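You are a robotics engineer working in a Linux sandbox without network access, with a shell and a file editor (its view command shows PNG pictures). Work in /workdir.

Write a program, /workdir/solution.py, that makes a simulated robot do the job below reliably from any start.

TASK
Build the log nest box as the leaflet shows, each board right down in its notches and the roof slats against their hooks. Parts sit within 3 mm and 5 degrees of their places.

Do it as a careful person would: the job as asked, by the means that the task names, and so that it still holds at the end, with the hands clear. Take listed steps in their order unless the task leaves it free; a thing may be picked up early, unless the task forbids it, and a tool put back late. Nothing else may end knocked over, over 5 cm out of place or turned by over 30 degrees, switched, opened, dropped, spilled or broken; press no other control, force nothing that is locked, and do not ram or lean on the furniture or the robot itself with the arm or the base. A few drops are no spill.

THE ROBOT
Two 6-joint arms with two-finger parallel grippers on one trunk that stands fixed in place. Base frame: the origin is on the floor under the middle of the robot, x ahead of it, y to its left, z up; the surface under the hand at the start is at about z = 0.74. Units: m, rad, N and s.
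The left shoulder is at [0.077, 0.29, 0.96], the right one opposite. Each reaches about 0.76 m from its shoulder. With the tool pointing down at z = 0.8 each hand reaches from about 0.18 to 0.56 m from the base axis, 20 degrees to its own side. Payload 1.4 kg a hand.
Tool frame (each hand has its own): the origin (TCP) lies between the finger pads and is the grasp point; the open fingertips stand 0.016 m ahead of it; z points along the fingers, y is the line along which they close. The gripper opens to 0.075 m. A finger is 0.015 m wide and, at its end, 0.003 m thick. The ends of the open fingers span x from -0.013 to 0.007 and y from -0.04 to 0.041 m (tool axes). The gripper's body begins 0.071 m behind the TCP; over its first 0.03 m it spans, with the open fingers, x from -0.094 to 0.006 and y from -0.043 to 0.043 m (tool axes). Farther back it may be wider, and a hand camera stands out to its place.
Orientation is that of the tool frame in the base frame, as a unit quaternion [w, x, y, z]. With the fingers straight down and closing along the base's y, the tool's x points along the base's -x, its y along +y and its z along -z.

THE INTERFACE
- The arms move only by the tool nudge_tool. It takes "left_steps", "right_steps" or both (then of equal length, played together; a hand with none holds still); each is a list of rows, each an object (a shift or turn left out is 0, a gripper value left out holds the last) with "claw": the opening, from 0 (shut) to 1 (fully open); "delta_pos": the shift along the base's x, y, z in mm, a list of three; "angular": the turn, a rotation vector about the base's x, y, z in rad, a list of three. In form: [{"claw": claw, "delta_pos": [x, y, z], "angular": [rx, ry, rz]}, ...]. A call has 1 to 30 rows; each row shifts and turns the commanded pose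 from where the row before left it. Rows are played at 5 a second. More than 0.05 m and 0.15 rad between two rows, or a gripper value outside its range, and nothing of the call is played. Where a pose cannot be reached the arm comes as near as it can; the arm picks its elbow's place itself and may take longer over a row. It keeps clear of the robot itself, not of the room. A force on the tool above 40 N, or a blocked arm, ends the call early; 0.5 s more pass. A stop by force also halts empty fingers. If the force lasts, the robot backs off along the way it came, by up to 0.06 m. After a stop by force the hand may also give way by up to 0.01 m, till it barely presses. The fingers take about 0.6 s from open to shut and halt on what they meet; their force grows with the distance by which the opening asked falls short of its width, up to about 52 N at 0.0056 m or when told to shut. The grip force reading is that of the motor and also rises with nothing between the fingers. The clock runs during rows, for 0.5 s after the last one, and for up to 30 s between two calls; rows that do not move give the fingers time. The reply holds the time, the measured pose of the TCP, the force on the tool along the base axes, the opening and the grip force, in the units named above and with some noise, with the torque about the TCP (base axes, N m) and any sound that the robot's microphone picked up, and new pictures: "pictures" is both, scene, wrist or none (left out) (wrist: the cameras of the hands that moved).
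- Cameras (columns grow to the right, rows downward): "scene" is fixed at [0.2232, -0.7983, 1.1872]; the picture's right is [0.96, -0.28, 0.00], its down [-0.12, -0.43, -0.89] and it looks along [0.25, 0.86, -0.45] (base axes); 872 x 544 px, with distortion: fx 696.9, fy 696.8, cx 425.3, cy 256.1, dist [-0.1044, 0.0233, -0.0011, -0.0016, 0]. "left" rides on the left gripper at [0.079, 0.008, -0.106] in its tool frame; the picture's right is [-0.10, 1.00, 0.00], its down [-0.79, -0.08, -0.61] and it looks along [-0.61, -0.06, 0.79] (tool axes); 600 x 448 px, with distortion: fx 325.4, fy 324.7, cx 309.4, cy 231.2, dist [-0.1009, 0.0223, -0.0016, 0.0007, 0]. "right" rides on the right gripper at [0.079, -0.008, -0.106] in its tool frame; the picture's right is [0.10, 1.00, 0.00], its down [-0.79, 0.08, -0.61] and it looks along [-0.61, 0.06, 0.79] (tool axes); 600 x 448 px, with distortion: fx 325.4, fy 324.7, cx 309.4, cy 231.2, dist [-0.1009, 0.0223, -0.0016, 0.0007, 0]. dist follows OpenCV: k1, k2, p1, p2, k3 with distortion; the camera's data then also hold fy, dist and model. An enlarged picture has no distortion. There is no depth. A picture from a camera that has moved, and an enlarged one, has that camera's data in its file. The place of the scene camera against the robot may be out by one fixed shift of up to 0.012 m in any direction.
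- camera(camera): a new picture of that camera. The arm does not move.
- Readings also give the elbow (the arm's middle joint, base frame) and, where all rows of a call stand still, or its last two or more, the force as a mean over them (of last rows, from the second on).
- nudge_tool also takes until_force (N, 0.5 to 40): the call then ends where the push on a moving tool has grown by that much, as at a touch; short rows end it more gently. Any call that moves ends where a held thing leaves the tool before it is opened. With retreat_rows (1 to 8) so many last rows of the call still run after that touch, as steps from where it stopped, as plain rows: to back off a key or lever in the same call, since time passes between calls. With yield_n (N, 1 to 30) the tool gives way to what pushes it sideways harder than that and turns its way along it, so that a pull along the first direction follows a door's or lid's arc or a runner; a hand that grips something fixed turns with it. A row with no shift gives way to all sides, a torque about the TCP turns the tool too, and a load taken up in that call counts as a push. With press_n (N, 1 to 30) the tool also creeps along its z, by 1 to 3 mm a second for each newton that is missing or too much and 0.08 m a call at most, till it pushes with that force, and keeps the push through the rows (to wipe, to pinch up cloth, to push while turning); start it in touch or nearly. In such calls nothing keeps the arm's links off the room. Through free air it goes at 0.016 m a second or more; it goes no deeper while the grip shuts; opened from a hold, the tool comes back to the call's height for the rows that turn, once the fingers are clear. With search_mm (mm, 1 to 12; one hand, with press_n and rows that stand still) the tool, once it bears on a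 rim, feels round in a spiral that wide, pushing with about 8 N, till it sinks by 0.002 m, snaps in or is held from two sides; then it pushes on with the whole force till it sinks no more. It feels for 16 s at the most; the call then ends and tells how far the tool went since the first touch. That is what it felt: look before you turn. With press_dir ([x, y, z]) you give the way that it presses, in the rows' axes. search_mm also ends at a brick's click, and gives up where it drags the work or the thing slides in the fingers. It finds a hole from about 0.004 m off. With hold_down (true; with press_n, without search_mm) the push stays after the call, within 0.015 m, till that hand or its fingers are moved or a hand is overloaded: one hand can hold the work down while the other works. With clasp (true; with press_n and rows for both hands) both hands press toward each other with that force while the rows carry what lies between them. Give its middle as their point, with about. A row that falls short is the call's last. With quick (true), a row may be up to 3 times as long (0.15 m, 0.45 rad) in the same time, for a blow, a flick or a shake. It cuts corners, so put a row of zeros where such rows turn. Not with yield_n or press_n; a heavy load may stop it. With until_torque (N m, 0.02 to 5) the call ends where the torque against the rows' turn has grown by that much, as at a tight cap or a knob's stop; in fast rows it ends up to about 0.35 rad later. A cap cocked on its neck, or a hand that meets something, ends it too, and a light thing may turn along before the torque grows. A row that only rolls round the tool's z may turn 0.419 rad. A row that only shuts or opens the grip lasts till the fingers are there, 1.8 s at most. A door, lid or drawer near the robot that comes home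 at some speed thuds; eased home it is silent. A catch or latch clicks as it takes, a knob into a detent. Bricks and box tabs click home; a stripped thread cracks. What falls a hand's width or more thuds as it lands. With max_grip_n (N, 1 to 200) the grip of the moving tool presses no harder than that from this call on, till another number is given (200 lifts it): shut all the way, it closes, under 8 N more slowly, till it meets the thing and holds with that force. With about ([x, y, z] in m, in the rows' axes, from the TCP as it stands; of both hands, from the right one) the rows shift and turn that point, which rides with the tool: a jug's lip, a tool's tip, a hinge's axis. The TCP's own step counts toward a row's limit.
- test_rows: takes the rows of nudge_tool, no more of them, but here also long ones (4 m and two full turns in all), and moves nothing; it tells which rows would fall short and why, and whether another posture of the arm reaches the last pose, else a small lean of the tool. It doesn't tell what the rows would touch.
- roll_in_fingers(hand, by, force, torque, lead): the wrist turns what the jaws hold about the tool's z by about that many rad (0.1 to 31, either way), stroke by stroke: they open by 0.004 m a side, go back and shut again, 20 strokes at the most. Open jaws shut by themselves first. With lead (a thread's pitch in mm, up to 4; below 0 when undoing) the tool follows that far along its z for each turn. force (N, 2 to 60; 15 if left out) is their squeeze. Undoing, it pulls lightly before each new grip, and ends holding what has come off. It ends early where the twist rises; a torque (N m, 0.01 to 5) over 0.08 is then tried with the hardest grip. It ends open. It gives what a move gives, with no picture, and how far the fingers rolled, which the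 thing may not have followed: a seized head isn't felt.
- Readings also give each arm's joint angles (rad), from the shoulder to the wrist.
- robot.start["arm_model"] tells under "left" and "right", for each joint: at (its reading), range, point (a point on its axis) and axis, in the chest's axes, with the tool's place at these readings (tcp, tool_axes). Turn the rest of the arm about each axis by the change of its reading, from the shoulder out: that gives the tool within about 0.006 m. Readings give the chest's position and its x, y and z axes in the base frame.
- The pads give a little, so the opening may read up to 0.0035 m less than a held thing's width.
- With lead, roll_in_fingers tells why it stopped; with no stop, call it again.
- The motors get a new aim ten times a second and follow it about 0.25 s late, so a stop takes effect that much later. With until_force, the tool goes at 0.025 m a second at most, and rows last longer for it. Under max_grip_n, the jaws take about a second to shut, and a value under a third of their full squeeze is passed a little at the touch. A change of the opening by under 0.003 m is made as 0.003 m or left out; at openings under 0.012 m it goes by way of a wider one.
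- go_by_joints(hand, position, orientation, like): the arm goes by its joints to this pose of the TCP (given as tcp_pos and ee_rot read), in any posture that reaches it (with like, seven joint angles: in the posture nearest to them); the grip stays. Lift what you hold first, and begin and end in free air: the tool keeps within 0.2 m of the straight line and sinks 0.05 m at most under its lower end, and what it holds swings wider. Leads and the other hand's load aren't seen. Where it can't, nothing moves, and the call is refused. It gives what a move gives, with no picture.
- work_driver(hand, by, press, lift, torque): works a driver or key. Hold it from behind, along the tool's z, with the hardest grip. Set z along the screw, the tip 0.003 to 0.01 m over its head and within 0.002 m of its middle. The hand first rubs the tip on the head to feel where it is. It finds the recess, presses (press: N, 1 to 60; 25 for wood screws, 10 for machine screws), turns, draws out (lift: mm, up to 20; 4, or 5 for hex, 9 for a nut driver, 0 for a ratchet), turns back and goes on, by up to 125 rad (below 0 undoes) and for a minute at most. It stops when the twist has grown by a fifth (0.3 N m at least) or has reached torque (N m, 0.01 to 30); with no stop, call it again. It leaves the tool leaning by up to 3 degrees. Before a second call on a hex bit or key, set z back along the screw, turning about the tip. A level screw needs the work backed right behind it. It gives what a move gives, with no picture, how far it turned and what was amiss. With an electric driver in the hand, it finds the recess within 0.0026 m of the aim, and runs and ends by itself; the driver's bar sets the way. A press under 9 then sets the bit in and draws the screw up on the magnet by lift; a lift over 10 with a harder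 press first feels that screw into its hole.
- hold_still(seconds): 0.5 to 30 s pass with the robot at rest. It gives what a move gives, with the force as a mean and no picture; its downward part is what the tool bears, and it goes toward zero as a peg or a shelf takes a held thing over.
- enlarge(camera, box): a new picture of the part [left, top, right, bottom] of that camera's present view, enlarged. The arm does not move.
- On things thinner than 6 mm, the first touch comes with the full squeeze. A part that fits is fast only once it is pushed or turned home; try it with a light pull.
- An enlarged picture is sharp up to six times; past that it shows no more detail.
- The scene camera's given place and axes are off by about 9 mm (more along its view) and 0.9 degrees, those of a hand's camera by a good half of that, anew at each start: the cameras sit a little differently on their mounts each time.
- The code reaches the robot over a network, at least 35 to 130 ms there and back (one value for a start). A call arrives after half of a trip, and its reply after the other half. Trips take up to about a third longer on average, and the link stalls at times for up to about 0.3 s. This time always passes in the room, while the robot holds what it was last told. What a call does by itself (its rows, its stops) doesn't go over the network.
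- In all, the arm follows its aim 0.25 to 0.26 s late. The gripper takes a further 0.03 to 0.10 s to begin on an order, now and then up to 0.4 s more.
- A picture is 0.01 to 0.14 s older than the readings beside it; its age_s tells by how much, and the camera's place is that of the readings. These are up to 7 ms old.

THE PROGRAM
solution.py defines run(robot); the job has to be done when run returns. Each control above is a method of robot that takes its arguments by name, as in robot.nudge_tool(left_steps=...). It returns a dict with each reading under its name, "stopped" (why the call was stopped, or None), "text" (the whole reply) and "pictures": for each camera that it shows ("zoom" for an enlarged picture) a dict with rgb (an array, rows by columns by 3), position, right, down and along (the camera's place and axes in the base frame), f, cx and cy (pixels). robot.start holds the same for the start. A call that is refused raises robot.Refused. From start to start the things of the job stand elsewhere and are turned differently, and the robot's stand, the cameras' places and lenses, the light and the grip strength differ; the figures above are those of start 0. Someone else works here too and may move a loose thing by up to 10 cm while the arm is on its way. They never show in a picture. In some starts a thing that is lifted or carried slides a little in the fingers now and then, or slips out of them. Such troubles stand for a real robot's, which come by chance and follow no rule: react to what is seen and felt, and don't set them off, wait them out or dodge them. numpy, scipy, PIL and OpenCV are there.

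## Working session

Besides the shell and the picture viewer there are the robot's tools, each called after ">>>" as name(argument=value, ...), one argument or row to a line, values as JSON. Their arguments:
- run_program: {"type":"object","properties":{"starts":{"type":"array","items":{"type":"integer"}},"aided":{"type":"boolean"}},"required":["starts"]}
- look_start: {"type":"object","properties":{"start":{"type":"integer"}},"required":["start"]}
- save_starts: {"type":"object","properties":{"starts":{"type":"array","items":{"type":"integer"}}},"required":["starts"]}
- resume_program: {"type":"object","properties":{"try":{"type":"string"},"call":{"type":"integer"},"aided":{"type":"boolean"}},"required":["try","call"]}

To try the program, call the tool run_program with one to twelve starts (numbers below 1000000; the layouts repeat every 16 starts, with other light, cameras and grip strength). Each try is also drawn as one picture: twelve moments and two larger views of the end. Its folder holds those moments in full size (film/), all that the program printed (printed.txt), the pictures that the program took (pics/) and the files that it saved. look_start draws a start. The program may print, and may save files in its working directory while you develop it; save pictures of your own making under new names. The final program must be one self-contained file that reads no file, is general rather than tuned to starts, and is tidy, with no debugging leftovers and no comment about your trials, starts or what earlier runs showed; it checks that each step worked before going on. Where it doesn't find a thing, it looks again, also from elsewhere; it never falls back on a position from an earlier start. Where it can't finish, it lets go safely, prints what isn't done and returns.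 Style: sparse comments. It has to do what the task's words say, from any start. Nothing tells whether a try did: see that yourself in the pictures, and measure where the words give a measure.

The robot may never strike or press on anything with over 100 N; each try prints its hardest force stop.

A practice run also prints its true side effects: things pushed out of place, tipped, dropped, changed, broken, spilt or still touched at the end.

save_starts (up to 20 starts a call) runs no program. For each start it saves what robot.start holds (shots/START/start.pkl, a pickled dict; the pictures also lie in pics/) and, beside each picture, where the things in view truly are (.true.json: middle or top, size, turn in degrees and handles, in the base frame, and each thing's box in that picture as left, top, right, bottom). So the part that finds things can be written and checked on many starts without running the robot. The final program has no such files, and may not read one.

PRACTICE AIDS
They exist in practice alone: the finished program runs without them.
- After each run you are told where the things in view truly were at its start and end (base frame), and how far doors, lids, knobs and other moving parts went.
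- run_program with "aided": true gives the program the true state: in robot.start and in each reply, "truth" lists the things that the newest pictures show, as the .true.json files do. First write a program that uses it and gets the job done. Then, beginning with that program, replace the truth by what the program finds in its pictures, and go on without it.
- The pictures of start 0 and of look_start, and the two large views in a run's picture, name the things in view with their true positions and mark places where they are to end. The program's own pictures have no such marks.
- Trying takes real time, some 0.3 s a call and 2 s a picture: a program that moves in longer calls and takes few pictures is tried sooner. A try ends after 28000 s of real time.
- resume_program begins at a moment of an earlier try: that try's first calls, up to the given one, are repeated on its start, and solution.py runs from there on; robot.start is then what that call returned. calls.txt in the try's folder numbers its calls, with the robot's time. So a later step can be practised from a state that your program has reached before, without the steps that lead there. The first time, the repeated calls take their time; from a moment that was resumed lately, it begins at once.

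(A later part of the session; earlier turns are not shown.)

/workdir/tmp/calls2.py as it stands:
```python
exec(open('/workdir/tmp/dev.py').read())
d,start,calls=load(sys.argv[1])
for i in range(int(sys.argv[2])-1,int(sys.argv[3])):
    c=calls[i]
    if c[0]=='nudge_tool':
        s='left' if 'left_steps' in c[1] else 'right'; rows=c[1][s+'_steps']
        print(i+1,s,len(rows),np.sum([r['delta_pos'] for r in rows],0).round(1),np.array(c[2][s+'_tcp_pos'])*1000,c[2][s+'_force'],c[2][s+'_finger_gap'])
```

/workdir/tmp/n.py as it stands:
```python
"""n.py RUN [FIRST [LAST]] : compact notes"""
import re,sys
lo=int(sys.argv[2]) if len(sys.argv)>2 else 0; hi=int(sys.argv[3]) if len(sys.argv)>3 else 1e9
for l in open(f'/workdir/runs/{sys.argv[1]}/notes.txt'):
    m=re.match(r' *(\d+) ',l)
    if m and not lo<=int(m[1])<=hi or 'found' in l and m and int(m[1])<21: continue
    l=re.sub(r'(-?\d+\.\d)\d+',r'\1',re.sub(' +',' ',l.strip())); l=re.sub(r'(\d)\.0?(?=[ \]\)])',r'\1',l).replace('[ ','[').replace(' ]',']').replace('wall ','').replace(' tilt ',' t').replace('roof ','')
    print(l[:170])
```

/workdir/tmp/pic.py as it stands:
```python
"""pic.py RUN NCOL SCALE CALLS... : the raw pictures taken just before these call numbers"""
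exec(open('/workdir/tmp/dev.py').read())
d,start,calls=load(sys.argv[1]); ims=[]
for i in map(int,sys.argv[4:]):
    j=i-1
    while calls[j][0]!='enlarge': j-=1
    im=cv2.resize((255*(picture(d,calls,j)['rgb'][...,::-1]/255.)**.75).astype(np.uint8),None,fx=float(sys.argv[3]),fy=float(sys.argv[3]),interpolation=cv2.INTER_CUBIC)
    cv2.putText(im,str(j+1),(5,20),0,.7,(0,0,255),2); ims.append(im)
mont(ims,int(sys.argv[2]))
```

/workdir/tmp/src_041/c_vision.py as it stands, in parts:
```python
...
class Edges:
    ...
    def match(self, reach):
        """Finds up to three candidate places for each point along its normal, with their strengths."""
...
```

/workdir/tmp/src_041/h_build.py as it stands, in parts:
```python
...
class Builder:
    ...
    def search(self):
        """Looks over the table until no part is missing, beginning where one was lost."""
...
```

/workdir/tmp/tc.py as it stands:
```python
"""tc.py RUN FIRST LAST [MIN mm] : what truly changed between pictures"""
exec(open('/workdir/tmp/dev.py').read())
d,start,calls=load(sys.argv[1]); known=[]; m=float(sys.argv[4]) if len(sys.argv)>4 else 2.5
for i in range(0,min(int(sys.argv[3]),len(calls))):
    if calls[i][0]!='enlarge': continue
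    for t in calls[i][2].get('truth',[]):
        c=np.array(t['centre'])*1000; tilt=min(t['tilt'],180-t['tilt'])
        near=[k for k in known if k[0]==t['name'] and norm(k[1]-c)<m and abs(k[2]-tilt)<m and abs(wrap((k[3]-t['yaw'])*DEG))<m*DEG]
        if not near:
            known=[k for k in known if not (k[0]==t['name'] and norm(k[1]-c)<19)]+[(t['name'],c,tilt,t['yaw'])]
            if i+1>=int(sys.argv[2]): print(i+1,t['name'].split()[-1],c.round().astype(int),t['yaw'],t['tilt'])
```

```bash
cd /workdir && grep -h -c "  tap" runs/0{33,35,39,41}_*/notes.txt | tr '\n' ' '; echo; for r in runs/0{39,41}_*; do echo "== $r"; grep -E "  tap|^ *[0-9]+ end" $r/notes.txt | cut -c1-210; done | head -150
```

```text
0 10 7 8 0 0 5 0 0 6 0 0 0 0 1 0 0 0 0 0 0 0 7 3 7 0 5 0 2 5 0 0 0 0 0 0 10 3 0 0 0 0 0 0 3 0 0 14 
== runs/039_start82
614 end [ 0.59 -1.41  0.79] [-0.12 -1.53  0.67] [-1.78  0.3   0.97] [1.62 0.44 0.65] [-2.51  0.03  0.84] [0.4  0.55 0.78] [-1.12 -0.37  1.09]
622   tap 1.22 2.26 [ 0.04 -4.6  -4.16]
624   tap 0.93 1.87 [-0.06 -2.49 -3.01]
626   tap 0.45 1.83 [-0.16  0.6  -0.21]
634   tap 0.72 1.72 [ 0.54  4.68 -5.4 ]
643   tap 1.63 1.84 [ 0.61 -2.88 -3.22]
645   tap 1.35 1.42 [ 0.24 -0.5  -0.84]
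647   tap 0.69 1.27 [ 0.12 -1.38 -1.42]
652 end [ 0.08 -1.27  0.75] [-0.83 -1.31  0.58] [-0.46  0.8   0.5 ] [ 0.59 -0.31  0.96] [-0.45  0.55  0.41] [-0.13  0.17  1.15] [-0.86  0.35  1.19]
== runs/039_start89
538 end [-0.25  0.57  0.87] [-0.5   0.26  0.87] [-0.4   0.63  0.75] [-0.09  0.28  1.22] [-0.25  0.69  0.87] [-0.28 -0.01  1.06] [0.01 0.18 1.34]
== runs/039_start90
521 end [-0.63 -0.1   0.93] [-0.81 -0.54  1.  ] [1.56 1.06 0.86] [0.21 0.07 1.46] [-1.72  0.75  0.7 ] [-0.57 -0.07  1.54] [-0.31 -0.02  1.62]
529   tap 0.94 3.06 [-0.42 -3.67 -2.99]
531   tap 0.90 1.98 [ 0.11 -0.21 -0.45]
533   tap 0.24 2.19 [-0.06  0.06 -0.38]
539 end [-0.5  -0.06  0.97] [-0.42 -0.43  1.08] [1.76 0.91 0.88] [0.15 0.25 1.33] [-0.02  0.75  0.69] [-0.71  0.03  1.46] [-0.25  0.    1.58]
546   tap 1.02 4.32 [-3.    1.11 -1.99]
548   tap 0.75 3.51 [ 1.59 -1.66  0.73]
554 end [-0.37 -0.22  0.97] [-0.43 -0.45  1.05] [1.27 0.9  0.86] [0.1  0.23 1.28] [-0.09  0.73  0.65] [-0.77  0.07  1.41] [-0.34  0.    1.48]
== runs/039_start91
568 end [ 1.11 -0.41  0.85] [ 0.18 -0.45  0.85] [-0.59 -0.12  1.47] [0.44 1.16 0.49] [-0.56 -0.41  1.4 ] [0.74 0.76 0.57] [-0.28 -0.54  1.22]
== runs/039_start92
527 end [-0.12 -0.95  0.78] [ 0.46 -1.28  0.61] [-2.14  0.15  1.25] [0.28 0.74 0.72] [-0.81 -0.11  1.2 ] [-0.4   0.66  0.79] [-0.79 -0.23  1.28]
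535   tap 2.12 3.77 [-1.73 -4.45 -4.22]
537   tap -0.09 2.81 [-0.07 -2.01 -0.77]
543 end [-0.42 -0.97  0.79] [-0.05 -1.37  0.59] [1.04 0.48 0.95] [0.29 0.4  0.92] [0.03 0.22 0.94] [-0.34  0.34  1.01] [-0.83  0.09  1.26]
== runs/039_start93
852 end [ 0.01 -0.07  0.95] [ 0.46 -0.31  0.81] [2.48 0.44 1.28] [0.19 0.57 1.03] [1.23 0.19 1.09] [-1.08  0.4   1.03] [-0.07 -0.56  1.54]
860   tap 2.36 2.76 [-0.58  0.27 -0.75]
862   tap 2.29 2.59 [-0.32 -0.54 -0.18]
864   tap 2.00 2.41 [ 0.03 -0.3  -0.35]
866   tap 1.76 3.27 [-0.95  0.    0.52]
868   tap 0.58 2.89 [-0.55 -0.45  0.13]
874 end [-0.18 -0.28  1.09] [ 0.47 -0.47  0.81] [0.23 0.6  1.26] [0.4  0.56 1.09] [0.59 0.39 1.06] [-0.91  0.43  1.04] [-0.3  -0.55  1.47]
== runs/039_start94
555 end [-0.    0.66  0.76] [0.18 0.4  0.59] [-0.53  0.34  1.04] [-0.73  0.59  0.89] [-0.37  0.26  1.01] [-0.36  0.4   0.9 ] [0.4  0.28 1.42]
== runs/039_start95
563 end [-0.24  1.    0.8 ] [-0.48  0.51  0.69] [-0.84  0.99  0.83] [-0.21  0.14  1.46] [-0.82  0.76  0.82] [-0.12 -0.21  1.43] [0.62 0.32 1.53]
571 end [-0.24  1.07  0.8 ] [-0.45  0.54  0.68] [-0.72  0.93  0.83] [-0.23  0.21  1.36] [-0.59  0.75  0.83] [-0.13 -0.2   1.41] [0.72 0.4  1.49]
== runs/039_start96
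553 end [0.82 0.38 1.05] [0.53 0.41 0.59] [ 0.3  -0.03  1.49] [0.85 0.98 0.49] [-1.3 -0.1  1.3] [0.15 0.8  0.72] [ 0.33 -0.18  1.33]
559 end [0.79 0.38 1.05] [0.58 0.39 0.62] [0.3  0.11 1.39] [0.82 1.1  0.43] [-1.12 -0.09  1.31] [0.16 0.8  0.71] [ 0.29 -0.3   1.38]
565 end [0.79 0.37 1.05] [0.58 0.39 0.62] [0.38 0.15 1.35] [0.96 1.06 0.39] [-1.21 -0.1   1.31] [0.31 0.81 0.68] [ 0.27 -0.36  1.44]
571 end [0.79 0.37 1.05] [0.58 0.39 0.62] [0.34 0.1  1.33] [0.83 1.08 0.34] [-1.17 -0.11  1.34] [0.11 0.81 0.68] [ 0.26 -0.35  1.45]
== runs/039_start97
563 end [-0.26 -0.34  0.76] [-0.87 -0.73  0.83] [-0.25  1.24  0.79] [-0.06 -0.09  1.6 ] [0.71 0.74 0.94] [-1.11 -0.41  1.59] [-0.33  0.83  1.63]
== runs/039_start98
599 end [ 0.93 -0.21  0.82] [ 0.22 -0.43  0.83] [-1.34 -0.01  1.33] [0.72 1.02 0.54] [-0.92 -0.04  1.55] [1.48 0.76 0.68] [ 0.04 -0.54  1.18]
== runs/039_start99
581 end [0.45 0.41 0.57] [0.97 1.05 0.52] [-0.52 -0.43  1.33] [-0.56  1.11  0.42] [ 0.97 -0.78  1.32] [0.89 0.91 0.34] [ 0.34 -0.25  1.33]
== runs/041_start100
548 end [0.26 0.   1.09] [0.24 0.11 0.99] [1.87 0.23 1.39] [1.13 0.86 0.97] [0.57 0.17 1.43] [1.3  0.85 0.92] [ 0.58 -0.61  1.47]
554   tap 12.55 -3.16 [-4.11  1.91 -3.36]
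556   tap 11.88 -3.02 [-2.09 -0.03 -2.22]
558   tap 12.22 -3.86 [-0.52  0.56  0.36]
560   tap 12.25 -4.01 [-1.84 -0.52  0.69]
562   tap 11.38 -4.28 [-3.21 -0.5   0.99]
564   tap 10.87 -4.37 [-1.91 -1.6   2.58]
566   tap 10.27 -4.49 [-3.34 -1.17  1.82]
568   tap 9.57 -4.49 [-4.39 -0.86  1.62]
570   tap 10.32 -4.52 [-5.02 -0.78  1.59]
572   tap 9.46 -4.21 [-5.49 -1.01  1.9 ]
577 end [0.26 0.01 1.09] [0.24 0.12 0.99] [9.45 0.11 1.59] [1.11 0.86 0.98] [0.58 0.17 1.43] [1.28 0.84 0.92] [ 0.6  -0.63  1.46]
== runs/041_start101
535 end [-1.13 -0.78  0.99] [-1.58 -1.15  0.63] [-0.48  1.71  0.28] [ 0.04 -0.55  1.74] [0.95 1.39 0.53] [ 1.98 -0.75  1.78] [-0.1   0.71  1.67]
542   tap 1.45 3.02 [-0.62  3.   -3.9 ]
544   tap 0.83 2.39 [-0.2   1.4  -1.55]
546   tap 0.33 2.49 [-0.32  0.14 -0.15]
551 end [-1.13 -0.78  0.99] [-1.4  -1.08  0.68] [-0.56  1.64  0.31] [ 0.28 -0.49  1.72] [0.92 1.37 0.53] [ 0.44 -0.68  1.75] [-0.2   0.79  1.65]
== runs/041_start102
558 end [-0.23 -0.49  0.8 ] [-0.29 -0.97  0.71] [-0.21  0.68  0.59] [-0.09  0.3   1.15] [-0.22  0.69  0.84] [-0.17  0.11  1.08] [-0.5   0.56  1.2 ]
== runs/041_start103
540 end [0.09 1.4  0.85] [-0.04  0.72  0.69] [-0.53  0.43  0.9 ] [-0.23  0.66  0.94] [-0.63  0.25  0.88] [-0.63  0.44  0.78] [0.69 0.15 1.31]
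== runs/041_start104
568 end [ 0.14 -0.21  1.04] [ 0.2  -0.68  1.31] [-0.6   0.47  1.2 ] [0.62 0.66 0.89] [0.61 0.5  1.19] [-0.12  0.59  1.1 ] [-0.08 -0.15  1.81]
== runs/041_start105
520 end [-0.52  0.8   0.71] [-0.09  0.6   0.83] [0.66 0.59 0.56] [-1.1   0.4   1.14] [-1.13  0.45  0.79] [0.14 0.   1.02] [0.29 0.41 1.2 ]
== runs/041_start106
520 end [-0.8  -0.14  0.58] [-0.73 -0.22  0.8 ] [0.22 1.11 0.36] [ 0.01 -0.21  1.22] [-0.56  0.94  0.56] [-1.06 -0.34  1.21] [0.42 0.23 1.31]
== runs/041_start107
== runs/041_start108
571 end [-0.73  0.38  0.51] [-0.84 -0.11  0.83] [-0.39  1.23  0.32] [ 0.41 -0.2   1.44] [2.12 0.96 0.55] [ 1.24 -0.5   1.5 ] [0.68 0.57 1.21]
577 end [-0.7   0.37  0.51] [-0.8  -0.11  0.83] [-0.42  1.17  0.34] [ 0.45 -0.17  1.39] [2.11 0.94 0.55] [ 1.18 -0.47  1.48] [0.7  0.54 1.27]
585   tap 1.62 3.41 [-1.   -0.88  3.25]
587   tap 1.67 1.57 [-0.31  1.17 -1.42]
589   tap -0.05 0.31 [ 1.31 -0.72  0.35]
595 end [-0.81  0.22  0.49] [-0.88 -0.25  0.83] [-0.58  1.22  0.21] [ 0.7  -0.37  1.45] [0.09 1.64 0.73] [ 1.46 -0.56  1.55] [0.5  0.59 1.16]
601 end [-0.81  0.22  0.49] [-0.87 -0.24  0.84] [-0.62  1.16  0.21] [ 0.63 -0.37  1.44] [0.07 1.66 0.68] [ 1.41 -0.56  1.54] [0.5  0.57 1.17]
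== runs/041_start109
603 end [-0.15 -0.59  0.8 ] [-0.11 -0.83  0.76] [-0.7   0.7   0.73] [-0.4   0.43  1.2 ] [-0.1   0.61  0.72] [-0.04  0.19  1.02] [-0.33 -0.02  1.36]
== runs/041_start110
568 end [-0.61 -0.14  0.62] [-0.22 -0.57  0.67] [-0.37  0.81  0.5 ] [-0.88  0.05  1.12] [1.05 0.47 0.44] [-1.07 -0.22  1.1 ] [-0.36  0.56  1.43]
== runs/041_start111
488   tap 6.77 0.85 [ 0.02 -6.15 -5.36]
490   tap 7.09 0.74 [-1.58  0.22  0.57]
492   tap 8.05 -2.22 [-1.14 -0.21  0.49]
494   tap 6.93 -4.10 [ 0.39 -1.34 -1.37]
496   tap 6.03 -3.28 [-1.04 -1.46 -1.53]
498   tap 5.53 -2.72 [-0.46 -1.39  0.01]
500   tap 5.10 -2.85 [-1.58 -0.54 -0.1 ]
502   tap 4.15 -2.16 [-1.89  0.09  0.57]
504   tap 3.67 -2.03 [-2.65  0.1   0.68]
506   tap 3.09 -1.46 [-2.94  0.43  1.14]
597 end [0.52 0.   0.49] [ 0.69 -0.22  0.74] [ 0.05 -0.11  1.38] [-1.31  1.06  0.49] [-1.69 -0.25  1.43] [2.05 1.15 0.08] [-0.7  -0.86  1.32]
603 end [0.53 0.01 0.49] [ 0.68 -0.21  0.74] [ 0.21 -0.07  1.34] [-1.34  1.13  0.45] [-1.69 -0.27  1.44] [2.03 1.24 0.08] [-0.71 -0.84  1.33]
609 end [ 0.56 -0.01  0.49] [ 0.7  -0.22  0.75] [ 0.28 -0.09  1.36] [0.99 1.23 0.39] [-1.35 -0.3   1.45] [1.85 1.29 0.09] [-0.7  -0.82  1.32]
615 end [ 0.62 -0.05  0.51] [ 0.73 -0.23  0.76] [ 0.39 -0.12  1.35] [1.31 1.19 0.41] [-1.44 -0.29  1.45] [2.1  1.3  0.12] [-0.69 -0.78  1.29]
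621   tap 2.01 4.79 [-2.9  -0.55 -1.69]
623   tap 1.85 3.26 [ 0.14  0.98 -0.6 ]
625   tap 1.17 2.99 [-0.23 -0.27  0.11]
627   tap -0.43 2.81 [ 0.89  0.34 -0.32]
632 end [0.78 0.02 0.52] [ 0.82 -0.02  0.83] [ 0.48 -0.32  1.23] [1.14 1.13 0.24] [-1.32 -0.27  1.32] [-1.24  1.28  0.06] [-0.52 -0.91  1.22]
638 end [0.79 0.02 0.53] [ 0.83 -0.02  0.84] [ 0.21 -0.37  1.22] [1.13 1.02 0.23] [-1.47 -0.27  1.33] [-1.49  1.28  0.09] [-0.52 -0.95  1.22]
```

```bash
cd /workdir && python tmp/n.py 041_start111 465 530 | grep -v refind | cut -c1-150; python tmp/tc.py 041_start111 470 530 | cut -c1-200 | tail -30
```

```text
465 line 14 [-0.9 1.7 -14.6] [0.2 0.1 0]
466 line 12 [0.2 0.3 -12.4] [0.2 0.2 -0]
469 watch True [0.1 0.3 0.5 -0.1 -0.1 0]
469 down [2.5 -0 0.4] [-0.3 -0.6 -0.5] play [-0.1 1.9]
473 watch True [0.1 0.4 0.2 -0.1 0.2 0]
473 down [4.8 0 3.1] [0.1 -1 0.5] play [-0.1 1.8]
477 watch True [-0 -0.1 0.3 -0.2 -0.1 0]
477 down [2.6 -1.5 3.2] [-0.4 -0.9 -0] play [-0.3 2.1]
481 watch True [3.8 -0.9 -4.8 -4.6 2.7 -2.9]
481 placed [-5.4 1.7 -1.4] [4.7 -0.2 -2.6] 0 (476.6 19.4 749.5 | -78.2 t0.1)
483 take left slat (477.4 42.4 914.2 | 11.4 t39.6) tool (563.2 70.4 927.7 | -162.2 t40.8) moved [-0.2 2.3 -1.4]
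488 tap 6.7 0.8 [0 -6.1 -5.3]
490 tap 7 0.7 [-1.5 0.2 0.5]
492 tap 8 -2.2 [-1.1 -0.2 0.4]
494 tap 6.9 -4.1 [0.3 -1.3 -1.3]
496 tap 6 -3.2 [-1 -1.4 -1.5]
498 tap 5.5 -2.7 [-0.4 -1.3 0]
500 tap 5.1 -2.8 [-1.5 -0.5 -0.1]
502 tap 4.1 -2.1 [-1.8 0 0.5]
504 tap 3.6 -2 [-2.6 0.1 0.6]
506 tap 3 -1.4 [-2.9 0.4 1.1]
509 watch True [-0.3 0.1 0.1 0 -0 0]
509 inspect [496.9 14.6 890.5] left (489.2 51.5 1000.5 | -92.8 t20.6)
512 again [1.6 1 1.6] [3.8 -1.2 0.8] 0
512 inspect [472.8 14.1 941] left (471.8 79.4 1029.9 | -85.2 t37.4)
514 again [2.1 0.7 1] [2.9 -1.5 0.4] 0
514 choose slat 7 0.1
516 take right slat (462.3 -244.4 753.9 | -163.9 t0.1) tool (446.6 -248.9 769 | -164 t10.1) moved [0 -0 0]
519 gap 37.1 [0.7 -0.4 -0.2] [-0.2 0.3 0.1]
523 outlook (410.7 248.9 1105.5 | 65.2 t52.3)
525 watch True [0 -0 -0.5 0 0.1 0]
525 hover True [0.6 -2.9 46.2]
528 watch True [0 -0 -0.2 -0 0 0]
528 entry True [-0.1 2.2 33.9]
529 line 28 [0.2 3.1 -25] [-0.1 -0.2 0]
530 line 26 [0.1 -0.5 -24.2] [-0 -0 0.1]
476 gable [415   2 897] 101.0 7
476 slat [475 -45 896] -79.0 35
480 gable [412   3 896] 101.0 0
506 gable [410   3 897] 101.0 5
508 gable [412   3 896] 101.0 0
523 slat [472 -36 956] -79.0 35
527 slat [469 -24 949] -79.0 35
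```

```bash
cd /workdir && python tmp/n.py 041_start100 546 556 | cut -c1-170; python tmp/tc.py 041_start100 546 560 | cut -c1-200; python tmp/calls2.py 041_start100 548 556; python tmp/pic.py 041_start100 3 0.9 550 554 556 2>&1 | tail -2; grep -h -B1 -A0 "  tap" runs/0{31,33,35,39,41}_*/notes.txt | grep take | sed -E 's/ +/ /g' | cut -c1-170
```

```text
546 inspect [425.8 -101.5 899.4] right (375 -75.4 996.9 | -33.3 t26.9)
548 end [0.2 0 1] [0.2 0.1 0.9] [1.8 0.2 1.3] [1.1 0.8 0.9] [0.5 0.1 1.4] [1.3 0.8 0.9] [0.5 -0.6 1.4]
550 take right slat (451.4 -110.3 893.6 | 67 t35) tool (489.1 -36.2 907.8 | 157.1 t33.4) moved [-0.1 0 -0]
554 refind slat (456.7 -113.1 896.6 | 76.3 t35.3) 14.8 58.5 0.6 [5.2 -2.7 3]
554 refind slat (456.3 -100.7 893.7 | 68 t35) 34.9 49.4 0.6 [4.8 9.6 0]
554 tap 12.5 -3.1 [-4.1 1.9 -3.3]
556 tap 11.8 -3 [-2 -0 -2.2]
556 slat [ 447 -112  895] -22.0 35
549 right 27 [106.2  15.  -54. ] [472.8 -49.2 950.4] [-7.3, -1.8, -1.9] 0.0
551 right 4 [  6.6  15.2 -29.6] [478.7 -35.4 920.5] [-4.0, -1.6, -0.1] 0.0
552 right 2 [  2.2   8.1 -11.6] [481.7 -27.7 908.5] [-3.2, -1.2, -0.4] 0.0
553 right 2 [-2.9 -5.1  0.7] [480.8 -29.6 905.4] [3.3, 1.4, 0.6] 0.0
555 right 2 [-1.3 -5.1  3.3] [479.1 -33.9 907.4] [8.5, 2.5, -0.4] 0.0
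592 take left roof slat (440.5 253.5 914.8 | 19.4 tilt 35.3) tool (521.9 292.4 928.3 | -154.8 tilt 36.5) moved [-0.07 0.02 0.04]
608 take left roof slat (457.5 205.5 914.8 | 19.2 tilt 35.1) tool (538.3 224.0 927.7 | 175.0 tilt 49.8) moved [-0.04 0.05 0. ]
628 take right roof slat (454.3 204.4 914.7 | 19.2 tilt 35.1) tool (365.2 163.4 928.3 | -179.1 tilt 44.8) moved [-0.04 -0.03 -0.12]
519 take left roof slat (426.7 -1.6 915.1 | 6.7 tilt 34.8) tool (514.6 18.4 928.9 | -167.5 tilt 36.1) moved [-0.08 -0.06 -0. ]
490 take left roof slat (411.9 -5.5 893.7 | 0.2 tilt 34.2) tool (316.8 3.6 907.5 | -168.2 tilt 39.0) moved [-0.05 -0.09 -0.01]
513 take left roof slat (414.6 -36.5 915.3 | 0.3 tilt 34.8) tool (501.5 -26.6 929.1 | -168.0 tilt 39.6) moved [ 0.03 -0.04 0. ]
471 take right roof slat (442.0 -175.4 915.3 | -8.1 tilt 35.3) tool (349.2 -172.0 928.8 | 166.1 tilt 36.5) moved [-0.06 -0.06 -0.03]
487 take left roof slat (451.8 -125.3 915.1 | -7.9 tilt 34.9) tool (536.6 -127.6 928.8 | -169.6 tilt 44.9) moved [-0.15 -0.11 -0.01]
522 take right roof slat (486.9 -38.7 893.5 | 11.6 tilt 34.9) tool (395.7 -67.2 907.3 | 179.8 tilt 39.6) moved [-0.05 -0.03 -0.05]
629 take right roof slat (447.3 -67.3 893.5 | 3.6 tilt 35.0) tool (534.7 -71.4 907.3 | 171.8 tilt 39.6) moved [ 0.14 -0.29 -0.19]
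647 take left roof slat (441.6 45.7 893.4 | 3.7 tilt 34.9) tool (530.5 61.0 907.1 | -170.5 tilt 36.1) moved [ 0. 0.17 -0.23]
529 take right roof slat (402.5 -10.1 915.7 | -0.9 tilt 34.4) tool (492.0 -20.9 929.7 | 173.4 tilt 35.8) moved [-0.09 0.15 0. ]
610 take left roof slat (440.8 45.5 893.5 | 4.3 tilt 34.5) tool (529.5 61.7 907.4 | -170.0 tilt 35.8) moved [-0.3 0.54 -0.24]
625 take left roof slat (443.7 14.2 915.5 | 4.3 tilt 34.9) tool (532.4 30.3 929.3 | -170.0 tilt 36.2) moved [-0.11 -0.01 0.02]
627 take left roof slat (404.9 -52.2 915.0 | 60.3 tilt 34.8) tool (442.7 32.7 928.4 | -119.7 tilt 34.8) moved [-0.12 -0.13 -0. ]
642 take left roof slat (411.5 -69.0 916.3 | -6.9 tilt 34.4) tool (499.0 -70.0 929.4 | -175.3 tilt 38.9) moved [-0.08 -0.13 0.04]
655 take right roof slat (404.9 -119.1 915.7 | -6.9 tilt 35.1) tool (495.6 -139.3 928.5 | 173.1 tilt 35.1) moved [ 0.03 -0.12 -0.04]
517 take right roof slat (416.6 -30.9 915.7 | 1.0 tilt 35.2) tool (506.5 -38.8 929.1 | 175.2 tilt 36.4) moved [0.05 0.25 0.03]
522 take right roof slat (423.4 -130.6 893.4 | -0.7 tilt 34.8) tool (328.2 -138.9 907.0 | 167.5 tilt 39.6) moved [-0.16 0. -0.07]
536 take left roof slat (427.6 -48.5 915.3 | -0.7 tilt 34.8) tool (514.6 -40.0 929.0 | -169.0 tilt 39.4) moved [-0.14 -0.2 -0.02]
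559 take left roof slat (464.7 74.1 893.5 | 12.0 tilt 34.8) tool (550.4 102.1 907.3 | -162.2 tilt 36.0) moved [-0.35 -0.23 -0.03]
514 take right roof slat (416.4 -28.6 915.1 | 1.9 tilt 35.1) tool (506.4 -35.1 928.6 | 176.2 tilt 36.3) moved [ 0.02 0.09 -0.03]
569 take left roof slat (439.2 251.9 915.5 | 19.0 tilt 34.6) tool (342.1 227.9 928.8 | -137.1 tilt 49.4) moved [-0.31 -0.23 -0.24]
617 take left roof slat (419.0 -5.2 893.4 | 6.2 tilt 34.1) tool (507.1 13.8 907.3 | -168.2 tilt 35.4) moved [-0.19 -0.06 0. ]
630 take right roof slat (431.4 -117.8 893.1 | 6.0 tilt 35.4) tool (521.6 -118.0 906.6 | -179.8 tilt 36.6) moved [-0.14 -0.17 -0.19]
638 take left roof slat (423.1 -36.0 914.9 | 6.3 tilt 34.7) tool (511.2 -16.7 928.6 | -168.0 tilt 36.0) moved [-0.03 -0.07 0.01]
524 take left roof slat (425.6 -48.2 915.2 | -0.1 tilt 34.8) tool (512.6 -38.8 928.9 | -168.4 tilt 39.5) moved [-0.11 -0.01 -0. ]
542 take left roof slat (422.3 -17.1 893.7 | -0.1 tilt 34.3) tool (327.2 -7.5 907.5 | -168.5 tilt 39.0) moved [-0.01 -0.02 -0.01]
530 take left roof slat (481.3 -53.4 893.6 | -11.8 tilt 35.1) tool (565.7 -61.4 907.2 | -173.4 tilt 44.9) moved [-0.13 0.03 -0.02]
855 take left roof slat (482.3 -45.1 893.7 | -15.7 tilt 34.6) tool (393.3 -10.2 907.4 | 176.0 tilt 39.4) moved [-0.16 -0.04 -0.05]
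537 take right roof slat (441.3 -38.3 915.2 | 7.4 tilt 35.2) tool (528.8 -36.8 928.8 | 175.5 tilt 39.8) moved [0.02 0.15 0.04]
483 take left roof slat (477.4 42.4 914.2 | 11.4 tilt 39.6) tool (563.2 70.4 927.7 | -162.2 tilt 40.8) moved [-0.25 2.38 -1.46]
617 take left roof slat (469.8 41.8 915.2 | 11.5 tilt 36.4) tool (372.1 31.9 928.5 | -149.6 tilt 45.8) moved [0.06 0.09 0.16]
```

View /workdir/tmp/a.png

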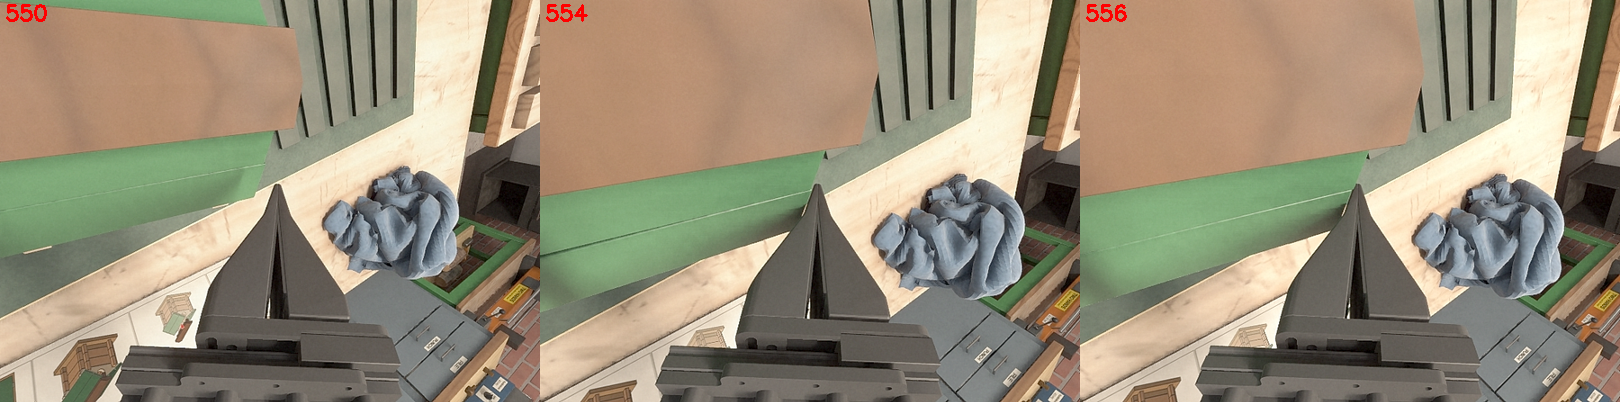

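```bash
cd /workdir && cat > tmp/t100.py <<'E'
import glob,re,numpy as np
R=[]
for f in sorted(glob.glob('runs/0[34]*/notes.txt')):
    take=None
    for l in open(f):
        if ' take ' in l: take=l
        m=re.match(r' *(\d+) +gap (\S+) \[([^\]]*)\] \[([^\]]*)\]',l)
        if m:
            e=np.array(m[3].split(),float); z=float(re.search(r'tool \(\S+ \S+ (\S+)',take)[1])
            R.append((np.hypot(e[0],e[2]),f.split('/')[1],m[1],take.split()[3:5],m[2],e,m[4],z))
a=np.array([r[0] for r in R]); print(len(a),np.percentile(a,[50,90,99]))
for r in sorted(R,key=lambda r:-r[0])[:22]: print(*r[1:])
print()
for r in sorted(R,key=lambda r:-abs(r[5][1]))[:6]: print(*r[1:])
E
python tmp/t100.py
```

```text
1179 [0.79699435 1.69427816 5.79498227]
031_start64 440 ['ridge', '(233.3'] 60.00 [-4.72 -1.64 31.77] 0.29 0.05 0.08 792.2
035_start78 455 ['roof', 'slat'] 0.00 [ 2.95 -0.6  10.82]  0.32  0.02 -0.16 768.3
035_start83 85 ['wall', 'board'] 38.30 [ 1.83 -1.72  8.98] 0.09 0.17 0.36 759.0
031_start67 46 ['wall', 'board'] 38.40 [ 2.9  -0.49  8.65] 0.17 0.01 0.02 758.8
039_start99 61 ['wall', 'board'] 38.10 [ 2.73 -0.1   7.53] -0.02  0.06  0.01 758.7
031_start65 478 ['roof', 'slat'] 56.10 [-6.53  6.35  1.92]  0.6  -4.23  2.77 970.4
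041_start107 467 ['roof', 'slat'] 0.00 [ 1.33 -0.81  6.53] -0.17  0.03  0.08 769.3
035_start81 509 ['roof', 'slat'] 36.70 [4.87 0.57 4.4 ] -0.04  0.4   0.   768.6
035_start85 496 ['ridge', '(279.1'] 59.40 [ 6.32 -1.95 -0.16] 0.78 1.5  0.97 792.0
033_start72 314 ['gable', '(433.1'] 11.00 [-4.5  -2.43 -4.4 ]  0.42 -0.1  -0.29 785.5
039_start97 435 ['roof', 'slat'] 36.80 [4.79 0.85 3.98] -0.14  0.5  -0.03 767.9
031_start65 374 ['roof', 'slat'] 36.60 [3.86 0.01 4.57] -0.15  0.25 -0.   768.6
031_start66 225 ['wall', 'board'] 11.30 [-3.76  0.91 -4.34] -0.37 -0.02  0.11 783.2
033_start65 423 ['roof', 'slat'] 37.00 [ 2.68 -0.17  4.79] -0.06 -0.02  0.05 768.9
041_start102 157 ['wall', 'board'] 11.30 [-2.24  0.23 -4.03]  0.05 -0.17  0.04 783.5
035_start82 314 ['wall', 'board'] 11.20 [ 0.18 -1.37 -4.6 ]  0.32 -0.04  0.17 782.8
033_start66 196 ['wall', 'board'] 11.20 [ 1.82 -1.24 -4.14] 0.46 0.28 0.18 782.8
041_start105 349 ['gable', '(299.3'] 11.10 [-2.41  1.11 -3.81] -0.08  0.22  0.26 795.5
039_start93 267 ['wall', 'board'] 11.20 [-1.35  1.   -4.2 ] -0.23  0.16  0.05 783.5
031_start65 467 ['roof', 'slat'] 56.10 [-1.83 -1.96  3.77]  1.39 -3.07  2.84 947.7
031_start65 489 ['roof', 'slat'] 56.10 [-3.64  0.87  2.05]  1.05 -3.37  2.67 1082.9
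041_start108 203 ['wall', 'board'] 11.20 [-2.2   1.13 -3.55] -0.36 -0.14  0.03 783.2

031_start65 478 ['roof', 'slat'] 56.10 [-6.53  6.35  1.92]  0.6  -4.23  2.77 970.4
031_start65 424 ['roof', 'slat'] 56.10 [-3.53  3.92 -0.11]  0.64 -3.55  2.52 967.0
031_start65 384 ['roof', 'slat'] 56.10 [-0.32  2.75 -0.67]  0.38 -3.37  2.8  964.1
033_start65 488 ['ridge', '(586.9'] 10.60 [-0.08  2.72  0.16] -0.37  0.04  0.45 783.5
033_start72 314 ['gable', '(433.1'] 11.00 [-4.5  -2.43 -4.4 ]  0.42 -0.1  -0.29 785.5
041_start109 383 ['gable', '(427.9'] 11.10 [-0.61  2.29 -1.3 ] -0.32 -0.04 -0.4  786.6
```

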